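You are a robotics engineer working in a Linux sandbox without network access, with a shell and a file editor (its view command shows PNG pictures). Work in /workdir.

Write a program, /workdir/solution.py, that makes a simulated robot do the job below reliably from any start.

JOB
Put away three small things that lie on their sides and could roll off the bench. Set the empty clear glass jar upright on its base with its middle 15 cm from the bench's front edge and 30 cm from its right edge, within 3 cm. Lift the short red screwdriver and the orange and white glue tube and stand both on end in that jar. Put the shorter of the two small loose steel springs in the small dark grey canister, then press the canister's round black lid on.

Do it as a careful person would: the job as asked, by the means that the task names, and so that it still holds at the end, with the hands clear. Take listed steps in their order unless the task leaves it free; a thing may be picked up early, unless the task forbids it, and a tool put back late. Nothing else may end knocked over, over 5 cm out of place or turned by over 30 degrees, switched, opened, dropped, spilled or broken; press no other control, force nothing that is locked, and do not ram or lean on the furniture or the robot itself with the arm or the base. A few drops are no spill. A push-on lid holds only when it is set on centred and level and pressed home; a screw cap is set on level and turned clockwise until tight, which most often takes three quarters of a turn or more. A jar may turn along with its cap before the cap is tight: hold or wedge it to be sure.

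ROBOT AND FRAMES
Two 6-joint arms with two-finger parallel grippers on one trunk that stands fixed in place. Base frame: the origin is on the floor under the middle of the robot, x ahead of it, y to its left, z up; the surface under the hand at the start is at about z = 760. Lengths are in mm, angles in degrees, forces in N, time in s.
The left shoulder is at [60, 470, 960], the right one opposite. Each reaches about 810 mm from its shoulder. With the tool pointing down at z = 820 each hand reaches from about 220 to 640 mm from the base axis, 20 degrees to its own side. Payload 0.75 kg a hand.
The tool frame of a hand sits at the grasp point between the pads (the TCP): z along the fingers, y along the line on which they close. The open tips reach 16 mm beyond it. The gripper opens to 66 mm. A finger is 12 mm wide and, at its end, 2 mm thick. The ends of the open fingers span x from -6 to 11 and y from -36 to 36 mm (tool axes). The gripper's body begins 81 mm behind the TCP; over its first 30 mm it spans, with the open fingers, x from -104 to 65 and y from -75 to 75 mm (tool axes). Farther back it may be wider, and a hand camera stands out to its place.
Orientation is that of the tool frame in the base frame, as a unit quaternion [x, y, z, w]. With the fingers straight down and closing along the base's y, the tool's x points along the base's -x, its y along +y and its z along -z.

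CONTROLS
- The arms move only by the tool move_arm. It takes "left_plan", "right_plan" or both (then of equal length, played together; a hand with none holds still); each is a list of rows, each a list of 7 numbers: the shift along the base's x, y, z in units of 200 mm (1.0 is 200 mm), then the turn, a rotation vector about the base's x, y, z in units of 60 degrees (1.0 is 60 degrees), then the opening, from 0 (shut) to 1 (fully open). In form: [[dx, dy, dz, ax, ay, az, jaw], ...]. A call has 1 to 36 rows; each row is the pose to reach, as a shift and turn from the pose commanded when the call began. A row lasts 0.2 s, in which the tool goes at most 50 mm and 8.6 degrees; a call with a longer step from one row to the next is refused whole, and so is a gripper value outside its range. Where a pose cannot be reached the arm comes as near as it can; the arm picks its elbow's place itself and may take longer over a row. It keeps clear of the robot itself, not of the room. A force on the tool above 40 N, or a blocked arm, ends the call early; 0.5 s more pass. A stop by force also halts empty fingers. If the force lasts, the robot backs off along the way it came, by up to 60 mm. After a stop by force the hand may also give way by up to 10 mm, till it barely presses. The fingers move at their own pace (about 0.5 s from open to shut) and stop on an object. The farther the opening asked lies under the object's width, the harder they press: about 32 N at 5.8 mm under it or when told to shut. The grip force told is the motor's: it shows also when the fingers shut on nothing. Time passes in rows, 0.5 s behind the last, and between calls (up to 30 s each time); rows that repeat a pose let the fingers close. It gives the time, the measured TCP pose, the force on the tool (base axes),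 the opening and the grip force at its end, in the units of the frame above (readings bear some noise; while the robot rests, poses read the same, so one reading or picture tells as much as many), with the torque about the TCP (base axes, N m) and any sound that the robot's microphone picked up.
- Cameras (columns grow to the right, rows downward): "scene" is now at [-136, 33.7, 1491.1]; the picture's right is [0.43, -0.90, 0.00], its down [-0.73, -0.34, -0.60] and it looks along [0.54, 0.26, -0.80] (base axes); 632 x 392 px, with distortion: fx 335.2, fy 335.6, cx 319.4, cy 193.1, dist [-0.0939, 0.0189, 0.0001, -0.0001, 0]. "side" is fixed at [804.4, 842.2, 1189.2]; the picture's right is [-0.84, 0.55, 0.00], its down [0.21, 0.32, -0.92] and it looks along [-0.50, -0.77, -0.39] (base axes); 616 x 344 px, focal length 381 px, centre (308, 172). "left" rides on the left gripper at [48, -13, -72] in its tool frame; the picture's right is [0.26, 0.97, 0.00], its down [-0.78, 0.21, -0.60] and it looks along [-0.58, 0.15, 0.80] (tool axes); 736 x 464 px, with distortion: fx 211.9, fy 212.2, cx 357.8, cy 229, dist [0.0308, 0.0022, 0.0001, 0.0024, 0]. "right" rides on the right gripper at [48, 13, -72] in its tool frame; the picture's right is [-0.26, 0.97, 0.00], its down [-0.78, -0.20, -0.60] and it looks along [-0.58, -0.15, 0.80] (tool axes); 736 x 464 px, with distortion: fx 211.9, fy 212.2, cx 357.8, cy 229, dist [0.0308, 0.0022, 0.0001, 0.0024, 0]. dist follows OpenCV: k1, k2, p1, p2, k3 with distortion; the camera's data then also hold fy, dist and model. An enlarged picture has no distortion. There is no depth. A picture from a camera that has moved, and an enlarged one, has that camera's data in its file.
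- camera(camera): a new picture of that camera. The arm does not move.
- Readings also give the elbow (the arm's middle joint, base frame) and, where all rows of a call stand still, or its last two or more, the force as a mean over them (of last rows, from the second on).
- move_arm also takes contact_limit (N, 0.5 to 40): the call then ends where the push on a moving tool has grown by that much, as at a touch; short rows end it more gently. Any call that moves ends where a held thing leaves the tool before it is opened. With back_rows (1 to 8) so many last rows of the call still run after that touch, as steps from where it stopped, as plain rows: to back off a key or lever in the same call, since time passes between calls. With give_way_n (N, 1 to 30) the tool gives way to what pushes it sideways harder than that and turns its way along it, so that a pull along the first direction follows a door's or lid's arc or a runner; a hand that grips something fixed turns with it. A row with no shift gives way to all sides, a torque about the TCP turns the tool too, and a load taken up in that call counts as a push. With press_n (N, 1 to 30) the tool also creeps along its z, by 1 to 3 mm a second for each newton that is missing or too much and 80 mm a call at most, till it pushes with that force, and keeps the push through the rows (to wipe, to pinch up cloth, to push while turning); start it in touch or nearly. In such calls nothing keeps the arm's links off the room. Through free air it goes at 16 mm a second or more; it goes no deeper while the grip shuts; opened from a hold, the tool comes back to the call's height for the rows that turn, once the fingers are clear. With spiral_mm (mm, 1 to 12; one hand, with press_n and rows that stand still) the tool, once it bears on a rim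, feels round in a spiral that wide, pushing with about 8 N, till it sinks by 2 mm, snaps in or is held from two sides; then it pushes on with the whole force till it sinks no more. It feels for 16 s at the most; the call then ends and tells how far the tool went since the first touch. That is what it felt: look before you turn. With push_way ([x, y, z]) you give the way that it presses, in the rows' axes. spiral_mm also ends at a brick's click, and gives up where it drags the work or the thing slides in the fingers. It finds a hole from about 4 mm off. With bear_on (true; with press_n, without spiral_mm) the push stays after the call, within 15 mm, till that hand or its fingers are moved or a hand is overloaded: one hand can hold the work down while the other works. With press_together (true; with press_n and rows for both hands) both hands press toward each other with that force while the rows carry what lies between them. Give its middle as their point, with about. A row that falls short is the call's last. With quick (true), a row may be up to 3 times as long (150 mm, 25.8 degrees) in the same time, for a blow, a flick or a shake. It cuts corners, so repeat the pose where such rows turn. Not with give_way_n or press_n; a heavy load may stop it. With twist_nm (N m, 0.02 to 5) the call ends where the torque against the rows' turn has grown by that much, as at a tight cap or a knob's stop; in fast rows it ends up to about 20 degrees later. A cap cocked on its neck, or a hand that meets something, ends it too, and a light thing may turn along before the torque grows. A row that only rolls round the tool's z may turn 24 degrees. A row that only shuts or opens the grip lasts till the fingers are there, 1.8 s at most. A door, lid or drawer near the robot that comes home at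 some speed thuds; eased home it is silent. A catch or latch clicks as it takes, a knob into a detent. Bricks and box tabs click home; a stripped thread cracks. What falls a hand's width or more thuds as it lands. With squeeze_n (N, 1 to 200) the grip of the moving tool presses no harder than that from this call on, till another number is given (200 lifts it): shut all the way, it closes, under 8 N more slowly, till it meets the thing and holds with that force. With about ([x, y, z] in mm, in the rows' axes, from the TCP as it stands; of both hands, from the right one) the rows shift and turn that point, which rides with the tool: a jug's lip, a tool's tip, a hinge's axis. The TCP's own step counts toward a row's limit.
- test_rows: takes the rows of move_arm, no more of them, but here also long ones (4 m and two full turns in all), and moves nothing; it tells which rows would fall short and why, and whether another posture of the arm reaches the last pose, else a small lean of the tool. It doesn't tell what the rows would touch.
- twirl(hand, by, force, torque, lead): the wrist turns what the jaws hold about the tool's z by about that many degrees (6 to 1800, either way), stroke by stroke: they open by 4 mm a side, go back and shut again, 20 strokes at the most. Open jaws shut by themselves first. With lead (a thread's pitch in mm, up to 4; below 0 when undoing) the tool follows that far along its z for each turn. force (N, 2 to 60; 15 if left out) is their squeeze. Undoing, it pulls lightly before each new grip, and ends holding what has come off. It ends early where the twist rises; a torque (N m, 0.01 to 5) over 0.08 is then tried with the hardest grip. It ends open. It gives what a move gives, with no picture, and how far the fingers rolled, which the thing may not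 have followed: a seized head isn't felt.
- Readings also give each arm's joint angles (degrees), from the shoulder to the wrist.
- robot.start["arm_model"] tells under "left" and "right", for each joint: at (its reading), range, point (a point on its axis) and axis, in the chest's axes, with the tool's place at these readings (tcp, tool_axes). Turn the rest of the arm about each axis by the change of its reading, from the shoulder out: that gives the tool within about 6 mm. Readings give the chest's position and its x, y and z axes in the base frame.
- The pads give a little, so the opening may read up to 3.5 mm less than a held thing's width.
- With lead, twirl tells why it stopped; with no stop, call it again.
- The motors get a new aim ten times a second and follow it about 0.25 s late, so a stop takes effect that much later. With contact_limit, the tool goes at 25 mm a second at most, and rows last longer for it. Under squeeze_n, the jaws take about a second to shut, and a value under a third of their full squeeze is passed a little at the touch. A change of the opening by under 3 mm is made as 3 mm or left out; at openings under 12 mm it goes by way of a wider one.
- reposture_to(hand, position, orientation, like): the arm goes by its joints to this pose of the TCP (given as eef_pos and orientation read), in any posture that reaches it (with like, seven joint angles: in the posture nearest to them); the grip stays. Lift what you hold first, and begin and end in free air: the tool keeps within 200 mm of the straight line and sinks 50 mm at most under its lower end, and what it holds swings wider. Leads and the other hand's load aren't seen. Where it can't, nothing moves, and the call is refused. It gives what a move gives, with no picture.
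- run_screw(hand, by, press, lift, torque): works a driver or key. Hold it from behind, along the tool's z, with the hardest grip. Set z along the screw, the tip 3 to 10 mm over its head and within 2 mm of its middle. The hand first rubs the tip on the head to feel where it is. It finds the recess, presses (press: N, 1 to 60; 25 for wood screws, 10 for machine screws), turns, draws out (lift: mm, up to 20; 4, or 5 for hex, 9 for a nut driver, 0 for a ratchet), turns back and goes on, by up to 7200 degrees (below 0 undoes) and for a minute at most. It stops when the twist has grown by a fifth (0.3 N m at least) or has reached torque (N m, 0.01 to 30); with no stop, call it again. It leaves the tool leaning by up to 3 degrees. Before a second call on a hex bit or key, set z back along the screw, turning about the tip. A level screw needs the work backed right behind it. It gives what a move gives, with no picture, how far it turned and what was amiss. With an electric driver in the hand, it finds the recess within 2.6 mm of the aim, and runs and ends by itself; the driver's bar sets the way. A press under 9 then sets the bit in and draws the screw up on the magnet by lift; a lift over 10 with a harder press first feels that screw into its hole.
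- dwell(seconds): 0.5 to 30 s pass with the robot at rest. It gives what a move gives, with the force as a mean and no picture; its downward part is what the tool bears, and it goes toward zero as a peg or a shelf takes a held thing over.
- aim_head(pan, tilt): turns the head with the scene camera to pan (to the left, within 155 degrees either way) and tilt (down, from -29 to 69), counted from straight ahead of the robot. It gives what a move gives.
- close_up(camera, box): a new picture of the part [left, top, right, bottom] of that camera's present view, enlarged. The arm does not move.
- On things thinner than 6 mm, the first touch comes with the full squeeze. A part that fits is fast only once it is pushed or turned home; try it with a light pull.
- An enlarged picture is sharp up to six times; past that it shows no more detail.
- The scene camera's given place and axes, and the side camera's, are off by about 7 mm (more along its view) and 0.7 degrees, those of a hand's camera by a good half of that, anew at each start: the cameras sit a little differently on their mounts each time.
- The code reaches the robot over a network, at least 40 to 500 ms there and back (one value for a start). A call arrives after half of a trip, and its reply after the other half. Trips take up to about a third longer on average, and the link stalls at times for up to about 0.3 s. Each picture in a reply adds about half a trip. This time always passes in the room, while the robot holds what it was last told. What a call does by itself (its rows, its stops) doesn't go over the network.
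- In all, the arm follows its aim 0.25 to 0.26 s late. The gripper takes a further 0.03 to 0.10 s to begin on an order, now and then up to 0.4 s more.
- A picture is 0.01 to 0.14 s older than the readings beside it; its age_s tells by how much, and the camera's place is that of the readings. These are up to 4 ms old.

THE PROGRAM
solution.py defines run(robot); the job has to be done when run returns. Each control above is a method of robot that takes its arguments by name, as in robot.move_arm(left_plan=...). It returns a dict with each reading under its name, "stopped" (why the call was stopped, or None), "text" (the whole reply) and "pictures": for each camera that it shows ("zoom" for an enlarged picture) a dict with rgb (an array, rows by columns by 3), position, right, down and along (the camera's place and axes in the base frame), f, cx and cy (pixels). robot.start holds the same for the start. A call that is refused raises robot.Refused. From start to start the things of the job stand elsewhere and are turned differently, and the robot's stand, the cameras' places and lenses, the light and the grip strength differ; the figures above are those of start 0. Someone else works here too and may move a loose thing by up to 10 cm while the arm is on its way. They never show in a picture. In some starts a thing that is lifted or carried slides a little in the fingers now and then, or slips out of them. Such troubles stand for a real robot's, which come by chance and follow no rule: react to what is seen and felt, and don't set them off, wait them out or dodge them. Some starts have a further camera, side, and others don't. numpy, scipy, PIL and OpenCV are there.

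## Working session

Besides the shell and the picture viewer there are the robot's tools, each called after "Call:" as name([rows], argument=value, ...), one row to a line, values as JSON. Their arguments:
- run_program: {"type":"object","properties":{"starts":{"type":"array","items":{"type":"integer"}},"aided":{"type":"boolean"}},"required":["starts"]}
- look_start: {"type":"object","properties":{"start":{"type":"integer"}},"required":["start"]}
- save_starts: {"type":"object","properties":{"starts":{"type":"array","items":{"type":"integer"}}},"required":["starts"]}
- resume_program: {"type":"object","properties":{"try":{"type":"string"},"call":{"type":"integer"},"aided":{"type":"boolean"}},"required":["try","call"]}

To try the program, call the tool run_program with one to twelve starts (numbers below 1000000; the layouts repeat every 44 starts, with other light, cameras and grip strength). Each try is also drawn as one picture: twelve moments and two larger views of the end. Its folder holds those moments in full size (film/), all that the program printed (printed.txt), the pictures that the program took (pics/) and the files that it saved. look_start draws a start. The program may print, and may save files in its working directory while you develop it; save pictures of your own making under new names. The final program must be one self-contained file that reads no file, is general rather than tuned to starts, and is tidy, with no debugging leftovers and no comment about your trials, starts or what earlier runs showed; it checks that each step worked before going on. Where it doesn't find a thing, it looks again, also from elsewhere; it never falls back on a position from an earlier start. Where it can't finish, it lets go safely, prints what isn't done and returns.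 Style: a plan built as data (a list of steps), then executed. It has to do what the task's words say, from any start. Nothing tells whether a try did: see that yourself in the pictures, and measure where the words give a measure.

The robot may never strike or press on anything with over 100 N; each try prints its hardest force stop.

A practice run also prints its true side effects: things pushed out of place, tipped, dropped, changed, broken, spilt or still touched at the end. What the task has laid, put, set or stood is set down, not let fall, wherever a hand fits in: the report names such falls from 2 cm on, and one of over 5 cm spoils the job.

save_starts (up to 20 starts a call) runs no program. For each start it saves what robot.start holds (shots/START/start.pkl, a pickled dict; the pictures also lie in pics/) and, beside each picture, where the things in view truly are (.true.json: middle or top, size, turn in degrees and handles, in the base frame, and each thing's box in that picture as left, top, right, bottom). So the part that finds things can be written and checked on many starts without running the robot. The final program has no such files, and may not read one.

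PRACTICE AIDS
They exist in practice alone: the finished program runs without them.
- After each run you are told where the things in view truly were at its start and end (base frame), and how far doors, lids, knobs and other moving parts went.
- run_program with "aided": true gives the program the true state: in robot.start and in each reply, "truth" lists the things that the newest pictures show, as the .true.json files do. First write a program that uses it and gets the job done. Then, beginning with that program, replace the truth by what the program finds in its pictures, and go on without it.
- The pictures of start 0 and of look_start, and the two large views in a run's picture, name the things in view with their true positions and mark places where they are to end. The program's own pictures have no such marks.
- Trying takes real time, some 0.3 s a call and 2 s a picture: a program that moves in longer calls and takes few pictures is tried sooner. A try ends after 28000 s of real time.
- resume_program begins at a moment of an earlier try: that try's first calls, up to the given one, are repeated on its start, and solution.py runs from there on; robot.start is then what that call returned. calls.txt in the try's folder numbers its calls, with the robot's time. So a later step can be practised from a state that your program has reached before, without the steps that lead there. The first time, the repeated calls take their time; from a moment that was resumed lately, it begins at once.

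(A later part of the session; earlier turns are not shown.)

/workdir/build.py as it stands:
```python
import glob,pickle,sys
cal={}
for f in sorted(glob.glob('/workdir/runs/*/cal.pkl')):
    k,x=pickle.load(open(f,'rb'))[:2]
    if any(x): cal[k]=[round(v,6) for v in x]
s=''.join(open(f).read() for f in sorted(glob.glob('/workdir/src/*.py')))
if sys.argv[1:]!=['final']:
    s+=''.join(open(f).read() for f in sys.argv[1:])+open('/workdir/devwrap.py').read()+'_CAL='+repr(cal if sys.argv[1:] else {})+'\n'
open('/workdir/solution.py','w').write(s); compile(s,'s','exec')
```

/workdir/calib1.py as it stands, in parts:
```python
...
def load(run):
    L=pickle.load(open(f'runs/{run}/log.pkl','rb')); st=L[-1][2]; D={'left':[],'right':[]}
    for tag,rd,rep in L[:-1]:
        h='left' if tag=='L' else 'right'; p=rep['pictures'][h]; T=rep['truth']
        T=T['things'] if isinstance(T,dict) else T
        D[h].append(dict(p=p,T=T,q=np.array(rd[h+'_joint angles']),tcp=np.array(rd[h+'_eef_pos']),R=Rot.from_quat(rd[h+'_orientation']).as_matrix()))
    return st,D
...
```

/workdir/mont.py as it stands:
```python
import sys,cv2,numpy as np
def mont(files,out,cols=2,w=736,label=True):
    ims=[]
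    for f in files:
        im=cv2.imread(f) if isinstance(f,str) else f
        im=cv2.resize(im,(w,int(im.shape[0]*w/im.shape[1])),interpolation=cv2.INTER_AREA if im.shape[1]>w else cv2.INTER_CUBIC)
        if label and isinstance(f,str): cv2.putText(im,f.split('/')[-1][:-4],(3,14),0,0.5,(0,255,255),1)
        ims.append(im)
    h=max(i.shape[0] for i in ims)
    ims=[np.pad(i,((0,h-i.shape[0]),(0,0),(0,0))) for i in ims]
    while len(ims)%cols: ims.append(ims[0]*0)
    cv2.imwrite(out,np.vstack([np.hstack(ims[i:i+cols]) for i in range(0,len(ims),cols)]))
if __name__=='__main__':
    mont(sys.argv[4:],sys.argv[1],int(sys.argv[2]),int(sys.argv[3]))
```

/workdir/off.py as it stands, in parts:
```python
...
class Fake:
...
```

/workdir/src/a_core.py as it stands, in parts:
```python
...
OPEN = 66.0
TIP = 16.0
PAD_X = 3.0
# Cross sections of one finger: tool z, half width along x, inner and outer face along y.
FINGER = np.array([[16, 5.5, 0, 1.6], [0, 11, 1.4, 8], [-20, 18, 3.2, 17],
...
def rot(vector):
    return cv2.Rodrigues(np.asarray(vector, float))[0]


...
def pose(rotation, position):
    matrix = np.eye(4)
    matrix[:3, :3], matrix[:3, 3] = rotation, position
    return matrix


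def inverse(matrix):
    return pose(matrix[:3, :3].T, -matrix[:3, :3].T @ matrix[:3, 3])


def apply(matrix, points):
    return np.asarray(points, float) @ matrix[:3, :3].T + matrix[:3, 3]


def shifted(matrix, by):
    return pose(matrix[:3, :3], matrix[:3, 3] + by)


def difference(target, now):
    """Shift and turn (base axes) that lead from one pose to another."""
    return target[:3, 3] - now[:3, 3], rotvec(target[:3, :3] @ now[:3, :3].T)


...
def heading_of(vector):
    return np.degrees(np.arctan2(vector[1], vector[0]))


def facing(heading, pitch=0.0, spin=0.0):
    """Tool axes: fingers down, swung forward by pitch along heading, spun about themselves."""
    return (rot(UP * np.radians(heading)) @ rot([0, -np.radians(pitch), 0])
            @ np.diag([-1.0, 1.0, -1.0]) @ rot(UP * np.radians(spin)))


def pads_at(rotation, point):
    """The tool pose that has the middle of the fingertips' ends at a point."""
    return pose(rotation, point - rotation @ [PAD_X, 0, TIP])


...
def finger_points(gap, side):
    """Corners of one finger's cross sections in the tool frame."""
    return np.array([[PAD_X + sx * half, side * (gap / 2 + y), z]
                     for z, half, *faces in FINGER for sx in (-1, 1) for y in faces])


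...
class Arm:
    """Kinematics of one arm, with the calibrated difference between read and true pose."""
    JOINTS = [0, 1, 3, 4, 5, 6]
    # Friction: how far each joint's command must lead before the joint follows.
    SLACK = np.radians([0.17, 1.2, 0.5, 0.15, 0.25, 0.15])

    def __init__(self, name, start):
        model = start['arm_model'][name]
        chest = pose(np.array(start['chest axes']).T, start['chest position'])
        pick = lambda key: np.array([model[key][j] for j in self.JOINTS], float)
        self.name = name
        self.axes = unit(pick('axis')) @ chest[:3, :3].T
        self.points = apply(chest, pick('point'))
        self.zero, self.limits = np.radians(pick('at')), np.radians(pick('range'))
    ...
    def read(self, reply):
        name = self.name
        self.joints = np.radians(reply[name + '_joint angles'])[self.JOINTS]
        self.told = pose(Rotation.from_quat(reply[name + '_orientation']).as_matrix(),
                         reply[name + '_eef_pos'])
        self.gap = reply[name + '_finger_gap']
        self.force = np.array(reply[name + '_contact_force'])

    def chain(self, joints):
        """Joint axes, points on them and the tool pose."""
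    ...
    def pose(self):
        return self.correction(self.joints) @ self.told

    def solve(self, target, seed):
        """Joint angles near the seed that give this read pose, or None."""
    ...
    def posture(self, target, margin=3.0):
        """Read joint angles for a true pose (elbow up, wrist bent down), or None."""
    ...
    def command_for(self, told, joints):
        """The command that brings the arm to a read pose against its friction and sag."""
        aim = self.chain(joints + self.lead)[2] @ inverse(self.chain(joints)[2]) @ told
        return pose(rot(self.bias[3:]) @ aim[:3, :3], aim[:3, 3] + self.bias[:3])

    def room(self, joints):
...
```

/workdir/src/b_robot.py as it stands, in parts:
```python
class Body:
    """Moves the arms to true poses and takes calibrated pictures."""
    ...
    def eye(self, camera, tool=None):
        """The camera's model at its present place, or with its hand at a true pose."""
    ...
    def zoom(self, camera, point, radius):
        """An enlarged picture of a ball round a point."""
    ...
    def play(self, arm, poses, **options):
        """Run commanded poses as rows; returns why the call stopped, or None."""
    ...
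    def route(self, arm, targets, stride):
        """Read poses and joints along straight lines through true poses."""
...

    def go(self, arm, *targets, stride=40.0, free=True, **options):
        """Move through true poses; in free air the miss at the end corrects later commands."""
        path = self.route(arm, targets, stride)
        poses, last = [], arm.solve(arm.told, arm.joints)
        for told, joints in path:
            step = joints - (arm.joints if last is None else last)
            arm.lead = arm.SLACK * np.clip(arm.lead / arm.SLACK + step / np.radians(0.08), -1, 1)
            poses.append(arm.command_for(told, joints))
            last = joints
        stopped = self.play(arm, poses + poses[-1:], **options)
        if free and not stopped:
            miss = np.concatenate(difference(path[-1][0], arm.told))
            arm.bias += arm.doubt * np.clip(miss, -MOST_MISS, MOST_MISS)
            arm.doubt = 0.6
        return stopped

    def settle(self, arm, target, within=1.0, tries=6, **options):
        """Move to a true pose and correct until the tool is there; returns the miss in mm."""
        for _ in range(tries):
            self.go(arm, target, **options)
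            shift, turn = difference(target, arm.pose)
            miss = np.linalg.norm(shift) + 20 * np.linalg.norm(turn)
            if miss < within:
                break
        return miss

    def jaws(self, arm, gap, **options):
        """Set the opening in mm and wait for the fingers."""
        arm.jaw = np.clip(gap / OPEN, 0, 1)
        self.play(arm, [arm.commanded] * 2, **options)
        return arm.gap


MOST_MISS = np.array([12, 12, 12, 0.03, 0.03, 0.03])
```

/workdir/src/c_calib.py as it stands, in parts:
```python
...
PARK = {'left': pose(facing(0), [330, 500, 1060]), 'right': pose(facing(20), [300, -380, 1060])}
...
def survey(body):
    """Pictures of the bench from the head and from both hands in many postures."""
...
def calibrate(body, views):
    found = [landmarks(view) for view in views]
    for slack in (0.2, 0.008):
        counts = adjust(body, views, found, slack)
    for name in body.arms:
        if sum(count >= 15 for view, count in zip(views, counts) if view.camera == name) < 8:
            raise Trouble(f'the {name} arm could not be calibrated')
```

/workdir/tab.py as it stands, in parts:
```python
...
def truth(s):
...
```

Call:
run_program(starts=[3], aided=true)

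```text
start 3: the program ran to its end; ended at 111 s after 91 calls; force stops 0; side effects: none; picture: runs/013_start3/film.png
truly, at the start (base frame, mm): glass jar middle [424.0, -38.0, 792.0], turned 104.0 degrees; workbench end top [300.0, 0.0, 760.0], turned -90.0 degrees; short screwdriver middle [582.0, 403.0, 770.0], turned -99.0 degrees; glue tube middle [585.0, 439.0, 767.0], turned 23.0 degrees; short spring middle [586.0, 304.0, 764.0], turned -69.0 degrees; canister middle [277.0, 23.0, 784.0], turned 60.0 degrees; soldering iron middle [409.0, 295.0, 837.0], turned 28.0 degrees; canister lid middle [320.0, -110.0, 763.0], turned -90.0 degrees; lid middle [542.0, -59.0, 824.0], turned -155.0 degrees; handle rest middle [289.0, 230.0, 808.0], turned -152.0 degrees; flux jar middle [542.0, -59.0, 794.0], turned -155.0 degrees; drilling block middle [566.0, 31.0, 802.0], turned -152.0 degrees; cloth tape middle [479.0, 146.0, 784.0], turned -90.0 degrees; slip-joint pliers middle [405.0, 272.0, 768.0], turned -155.0 degrees; slip-joint pliers handle middle [395.0, 246.0, 768.0], turned to 0.0 degrees (shut 0.0, open 28.0); insulating tape middle [393.0, 408.0, 786.0], turned -90.0 degrees
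truly, at the end (base frame, mm): glass jar middle [424.0, -38.0, 792.0], turned 104.0 degrees; workbench end top [300.0, 0.0, 760.0], turned -90.0 degrees; short screwdriver middle [582.0, 403.0, 770.0], turned -99.0 degrees; glue tube middle [585.0, 439.0, 767.0], turned 23.0 degrees; short spring middle [586.0, 304.0, 764.0], turned -69.0 degrees; canister middle [277.0, 23.0, 784.0], turned 60.0 degrees; iron stand middle [494.0, 355.0, 807.0], turned -165.0 degrees; third tuner key middle [591.0, 511.0, 795.0], turned to -0.0 degrees (shut 0.0, open 360.0); second tuner key middle [618.0, 498.0, 795.0], turned to -0.0 degrees (shut 0.0, open 360.0); fourth tuner key middle [563.0, 524.0, 795.0], turned to -0.0 degrees (shut 0.0, open 360.0); lid middle [780.0, 580.0, 991.0], turned -90.0 degrees; first tuner key middle [645.0, 485.0, 795.0], turned to -0.0 degrees (shut 0.0, open 360.0); gauge block middle [561.0, 427.0, 764.0], turned -163.0 degrees; fifth tuner key middle [536.0, 537.0, 795.0], turned to -0.0 degrees (shut 0.0, open 360.0); pin puller middle [518.0, 431.0, 765.0], turned -156.0 degrees; glue cap middle [575.0, 461.0, 767.0], turned 23.0 degrees
truly, parts that move: slip-joint pliers handle turns from 0 (shut) to 28 (open) degrees: 0 at the start, 0 to 0 on the way, 0 at the end; third tuner key turns from 0 (shut) to 360 (open) degrees: -0 at the start, -0 to -0 on the way, -0 at the end; fourth tuner key turns from 0 (shut) to 360 (open) degrees: -0 at the start, -0 to -0 on the way, -0 at the end; second tuner key turns from 0 (shut) to 360 (open) degrees: -0 at the start, -0 to -0 on the way, -0 at the end; fifth tuner key turns from 0 (shut) to 360 (open) degrees: -0 at the start, -0 to -0 on the way, -0 at the end; first tuner key turns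 from 0 (shut) to 360 (open) degrees: -0 at the start, -0 to -0 on the way, -0 at the end; sixth tuner key turns from 0 (shut) to 360 (open) degrees: -0 at the start, -0 to -0 on the way, -0 at the end
0.05 1 {} y [3.21 3.16 3.01 2.96 2.91 2.76 1.81 1.76 1.61 1.56] sd [0.05 0.66 0.2 ] rot sd [0.   0.04 0.05]
0.2 1 {} y [1.36 1.46 1.56 1.66 1.56 1.66 1.66 1.76 1.86 2.06] sd [0.12 0.19 0.08] rot sd [0.   0.   0.03]
0.5 1 {} y [2.76 2.16 2.56 2.06 2.46 1.96 2.36 2.06 2.46 1.86] sd [0.1  0.28 0.14] rot sd [0.   0.   0.07]
1 1 {} y [2.06 1.66 2.46 2.26 2.26 3.16 2.16 1.96 2.06 1.86] sd [0.13 0.39 0.24] rot sd [0. 0. 0.]
3 1 {} y [1.76 2.16 2.06 2.36 1.96 2.16 1.76 1.56 2.56 2.36] sd [0.31 0.3  1.41] rot sd [0.01 0.16 0.07]
8 1 {} y [2.66 1.76 2.46 2.16 2.96 2.26 2.76 1.86 1.76 1.16] sd [0.45 0.52 0.46] rot sd [0.04 0.06 0.06]
3 6 {} y [1.21 1.71 0.81 0.81 1.21 1.11 0.61 1.01 1.11 1.31] sd [0.47 0.29 1.66] rot sd [0.07 0.18 0.  ]
3 1 {'contact_limit': 40} y [1.41 1.21 0.81 0.41 1.01 0.81 0.81 1.41 1.51 1.31] sd [0.53 0.34 3.07] rot sd [0.06 0.31 0.  ]
real s 74
```

```bash
cd /workdir; export OMP_NUM_THREADS=1; cat > t9.py <<'E'
exec(open('off.py').read())
def seq(run):
    st,log=pickle.load(open(f'runs/{run}/log.pkl','rb')); body=Body(Fake(st)); out={'left':[],'right':[]}
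    for n,k,rep in log:
        if n!='move_arm': continue
        h='left' if 'left_plan' in k else 'right'; a=body.arms[h]; r=np.array(k[h+'_plan'][-1]); q0=a.solve(a.told,a.joints)
        a.commanded=pose(rot(np.radians(r[3:6]*60))@a.commanded[:3,:3],a.commanded[:3,3]+200*r[:3]); p0=a.told[:3,3]
        for b in body.arms.values(): b.read(rep)
        if rep['stopped']: a.commanded=a.told; continue
        q=a.solve(a.told,a.joints)
        if q is None or q0 is None: continue
        ax,pt,T=a.chain(q); J=np.r_[np.cross(ax,T[:3,3]-pt).T,ax.T]
        out[h].append((np.concatenate(difference(a.commanded,a.told)),J,np.degrees(q-q0),np.linalg.norm(a.told[:3,3]-p0),T[:3,3]-pt[1],apply(T,[0,0,-150])-pt[1]))
    return out
for run in ('012_start3','012_start11'):
    S=seq(run)
    for h in S:
        # regression over moves where shoulder and elbow both moved clearly
        A=[];y=[]
        for lag,J,dq,d,r,w in S[h]:
            if abs(dq[1])>.25 and abs(dq[2])>.25 and d<40:
                s=np.clip(dq/.15,-1,1); g=np.hypot(*w[:2])/500
                A.append(np.c_[np.eye(6),J*s*np.pi/180,J[:,1]*g*np.pi/180,J[:,2]*np.pi/180,J[:,1]*s[1]*(g-1)*np.pi/180]*np.array([1,1,1,350,350,350])[:,None]); y.append(lag*[1,1,1,350,350,350])
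        A=np.vstack(A);y=np.concatenate(y); x=np.linalg.lstsq(A,y,rcond=None)[0]; np.set_printoptions(precision=2)
        print(run,h,len(y)//6,'bias',x[:3],np.degrees(x[3:6]),'slack',x[6:12],'sag sh,el, slack/g',x[12:],'res',(A@x-y).reshape(-1,6).std(0))
E
python3 t9.py
```

```text
012_start3 left 26 bias [ 1.12 -0.7  -2.58] [ 0.44 -0.14  0.04] slack [ 0.09  1.19  0.42 -0.08  0.25  0.14] sag sh,el, slack/g [-1.18 -0.16  0.14] res [0.8  0.88 1.03 2.64 2.99 1.63]
012_start3 right 20 bias [  1.05   2.2  -13.25] [-0.87 -0.64 -0.24] slack [ 0.1   1.09  0.14  0.12 -0.17  0.27] sag sh,el, slack/g [-1.69  0.11  0.45] res [0.68 0.77 2.69 3.77 2.88 1.89]
012_start11 left 21 bias [ 0.54  0.12 -2.56] [ 0.37  0.12 -0.01] slack [ 0.04  1.11  0.58 -0.1   0.28  0.23] sag sh,el, slack/g [-1.13 -0.31  0.59] res [0.92 0.94 1.64 2.58 2.45 1.09]
012_start11 right 24 bias [  1.7    2.57 -11.26] [-0.58 -0.91 -0.21] slack [ 0.08  1.01  0.28  0.05 -0.03  0.14] sag sh,el, slack/g [-1.7   0.38  0.41] res [0.95 0.78 2.47 3.39 2.39 2.04]
```

```bash
cd /workdir; export OMP_NUM_THREADS=1; cat > t10.py <<'E'
exec(open('off.py').read())
st=pickle.load(open('shots/3/start.pkl','rb')); body=Body(Fake(st)); L,R=body.arms.values()
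print(L.points,L.axes,L.tool,np.degrees(L.limits))
for ang in (110,125):
  for c in ([330,0,910],[400,0,910],[330,-40,910],[400,-40,910],[400,0,950]):
    for h in (-90,-75):
        p=ang/2
        ql=L.posture(pads_at(facing(h,p),c),-50); qr=R.posture(pads_at(facing(h+180,p),c),-50)
        print(ang,c,h,None if ql is None else np.degrees(ql),None if qr is None else np.degrees(qr))
E
python3 t10.py
```

```text
[[  60.1  470.1  911.9]
 [  60.1  470.1  959.9]
 [  85.1  450.8 1264.1]
 [ 243.3  329.  1276.5]
 [ 322.3  268.  1282.8]
 [ 321.6  268.5 1178. ]] [[ 0.   0.  -1. ]
 [ 0.6  0.8  0. ]
 [ 0.6  0.8  0. ]
 [-0.8  0.6 -0.1]
 [ 0.6  0.8 -0. ]
 [ 0.  -0.   1. ]] [[  -1.     0.    -0.   321. ]
 [   0.     1.     0.   269.1]
 [   0.     0.    -1.  1083. ]
 [   0.     0.     0.     1. ]] [[-175.  175.]
 [-104.   70.]
 [   2.  178.]
 [-175.  175.]
 [-105.  126.]
 [-175.  175.]]
110 [330, 0, 910] -90 [  47.6   20.8  106.8   81.1   34.  -107. ] [  47.5   20.8  106.8   81.1   34.  -107. ]
110 [330, 0, 910] -75 [  53.3   17.2  112.7   99.    17.8 -112.4] [  43.7   26.3   97.4   70.1   49.8 -107.1]
110 [400, 0, 910] -90 [  41.    28.5   93.5   71.8   40.6 -100.1] [  40.9   28.5   93.4   71.8   40.6 -100.1]
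110 [400, 0, 910] -75 [ 45.6  24.  101.3  82.1  23.9 -99.3] [  38.    35.1   81.7   63.9   57.1 -101.6]
110 [330, -40, 910] -90 [  51.2   25.4   98.9   77.4   31.7 -100.1] [  43.4   16.6  113.7   82.9   36.9 -112.5]
110 [330, -40, 910] -75 [  56.7   22.1  104.7   90.9   14.9 -101.8] [  39.6   22.2  104.4   70.9   52.  -112.1]
110 [400, -40, 910] -90 [ 44.6  33.   85.4  68.4  38.8 -93.2] [  36.9   24.6  100.3   73.8   43.  -105.9]
110 [400, -40, 910] -75 [ 49.2  28.6  93.3  74.6  21.7 -89. ] [  34.1   31.    89.    64.8   58.7 -106.8]
110 [400, 0, 950] -90 [ 41.   24.8  91.   65.4  42.8 -91.6] [ 40.9  24.9  91.   65.4  42.9 -91.6]
110 [400, 0, 950] -75 [ 45.6  20.   98.9  68.6  25.5 -84.5] [ 38.   31.8  79.1  60.7  59.7 -95.6]
125 [330, 0, 910] -90 [  46.1   22.1  110.5   98.5   38.4 -124.8] [  46.    22.1  110.5   98.4   38.5 -124.8]
125 [330, 0, 910] -75 [  52.4   18.4  117.   127.1   25.3 -140.9] [  41.9   27.8  100.2   81.6   53.1 -118.6]
125 [400, 0, 910] -90 [  39.5   29.5   97.1   87.2   43.2 -115.4] [  39.5   29.6   97.1   87.1   43.3 -115.4]
125 [400, 0, 910] -75 [  44.6   24.8  105.7  107.9   28.1 -125.3] [  36.4   36.4   84.5   74.3   59.1 -111.3]
125 [330, -40, 910] -90 [  49.9   26.3  103.    97.1   35.1 -120. ] [  41.6   18.3  117.1   98.1   42.  -128.4]
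125 [330, -40, 910] -75 [  56.    22.8  109.2  127.    21.2 -138. ] [  37.7   24.1  106.9   81.3   55.9 -122.8]
125 [400, -40, 910] -90 [  43.3   33.7   89.6   85.2   40.3 -109.9] [  35.2   26.   103.6   87.6   46.5 -119.7]
125 [400, -40, 910] -75 [  48.3   29.1   98.   105.3   24.3 -119.8] [  32.4   32.7   91.3   74.5   61.5 -115.8]
125 [400, 0, 950] -90 [  39.5   25.4   95.3   80.9   43.8 -106.8] [  39.5   25.4   95.3   80.8   43.9 -106.8]
125 [400, 0, 950] -75 [  44.6   20.3  103.8   95.9   26.8 -111.8] [  36.4   32.7   82.6   71.2   60.7 -105.1]
```

```bash
cd /workdir; export OMP_NUM_THREADS=1; python3 - <<'E'
s=open('src/a_core.py').read()
s=s.replace("""    # Friction: how far each joint's command must lead before the joint follows.
    SLACK = np.radians([0.17, 1.2, 0.5, 0.15, 0.25, 0.15])
""","")
s=s.replace('''        aim = self.chain(joints + self.lead)[2] @ inverse(self.chain(joints)[2]) @ told
''','''        tool = self.chain(joints)[2]
        load = np.hypot(*(apply(tool, [0, 0, -150]) - self.points[1])[:2]) / 500
        lag = self.lead * [0.1, 0.72 + 0.45 * load, 0.45, 0.05, 0.2, 0.15]
        lag[1] -= 1.3 * load
        aim = self.chain(joints + np.radians(lag))[2] @ inverse(tool) @ told
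''')
s=s.replace('''        """The command that brings the arm to a read pose against its friction and sag."""''','''        """The command that brings the arm to a read pose against its friction and sag.

        Each joint's lead runs from -1 to 1 over the band in which its friction holds it still.
        """''')
open('src/a_core.py','w').write(s)
s=open('src/b_robot.py').read()
a=s.index("    def go(self"); b=s.index("    def jaws(")
s=s[:a]+'''    def go(self, arm, *targets, stride=40.0, free=True, **options):
        """Move through true poses; in free air the miss at the end corrects later commands."""
        path = self.route(arm, targets, stride)
        poses, last = [], arm.solve(arm.told, arm.joints)
        for told, joints in path:
            step = joints - (arm.joints if last is None else last)
            arm.lead = np.clip(arm.lead + step / np.radians(0.08), -1, 1)
            poses.append(arm.command_for(told, joints))
            last = joints
        stopped = self.play(arm, poses + poses[-1:], **options)
        if free and not stopped:
            shift, turn = difference(path[-1][0], arm.told)
            arm.bias += arm.doubt * np.r_[np.clip(shift, -15, 15), np.clip(turn, -0.03, 0.03) / 2]
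            arm.doubt = 0.55
        return stopped

    def settle(self, arm, target, within=1.2, tries=7, **options):
        """Move to a true pose and correct until the tool is there; returns the miss in mm."""
        for _ in range(tries):
            self.go(arm, target, **options)
            miss = np.linalg.norm(apply(target, PADS) - apply(arm.pose, PADS))
            if miss < within:
                break
        return miss

'''+s[b:]
s=s.replace("\n\nMOST_MISS = np.array([12, 12, 12, 0.03, 0.03, 0.03])\n","")
s=s.replace('''        arm.jaw = np.clip(gap / OPEN, 0, 1)
        self.play(arm, [arm.commanded] * 2, **options)''','''        arm.jaw = np.clip(gap / OPEN, 0, 1)
        self.play(arm, [arm.commanded] * 2, **options)''')
open('src/b_robot.py','w').write(s)
s=open('src/a_core.py').read()
s=s.replace("TIP = 16.0\nPAD_X = 3.0\n","PADS = np.array([3.0, 0.0, 16.0])  # middle between the ends of the fingers, in the tool frame\n").replace("point - rotation @ [PAD_X, 0, TIP]","point - rotation @ PADS").replace("[PAD_X + sx","[PADS[0] + sx")
open('src/a_core.py','w').write(s)
E
cat > exp5.py <<'E'

def reachable(arm,p,spin=0,heading=None):
    hd=heading_of(np.array(p)-arm.points[0]) if heading is None else heading
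    for t in range(0,50,5):
        T=pads_at(facing(hd,t,spin),np.array(p,float)); q=arm.posture(T)
        if q is not None and np.degrees(q[2])>42: return T
def run(robot):
    body=Body(robot); L,R=body.arms['left'],body.arms['right']
    views=survey(body); calibrate(body,views)
    tr=lambda n:np.array(robot.truth[n]['centre'])
    body.zoom('scene',np.array([340,-20,780.]),170)
    sh=np.array(robot.truth['workbench end']['top'])-[300,0,760]
    def look(a,T,p,r,tag):
        body.go(a,T); body.look(a.name); body.zoom(a.name,p,r); robot.notes.append((tag,len(robot._log)-1))
    for n,z,r in (('glass jar',890,55),('canister',880,40),('canister lid',850,30)):
        body.look('scene'); p=tr(n); look(R,reachable(R,[p[0],p[1],z]),p,r,n)
    body.go(R,shifted(R.pose,[0,0,100]),PARK['right'])
    for n,p,hd,r in (('screwdriver',[584,402,770],8,60),('tube',[587,441,767],-67,45),('short',[586,304,764],21,35),('long',[506,217,764],-20,35)):
        p=p+sh; T=pads_at(facing(hd,10),p+[0,0,90 if n!='long' else 130])
        if n=='long': body.go(L,shifted(L.pose,[0,0,60]))
        if n=='screwdriver': body.go(L,shifted(T,[0,0,80]))
        look(L,T,p,r,n)
E
python3 build.py exp5.py
```

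```text
(no output)
```

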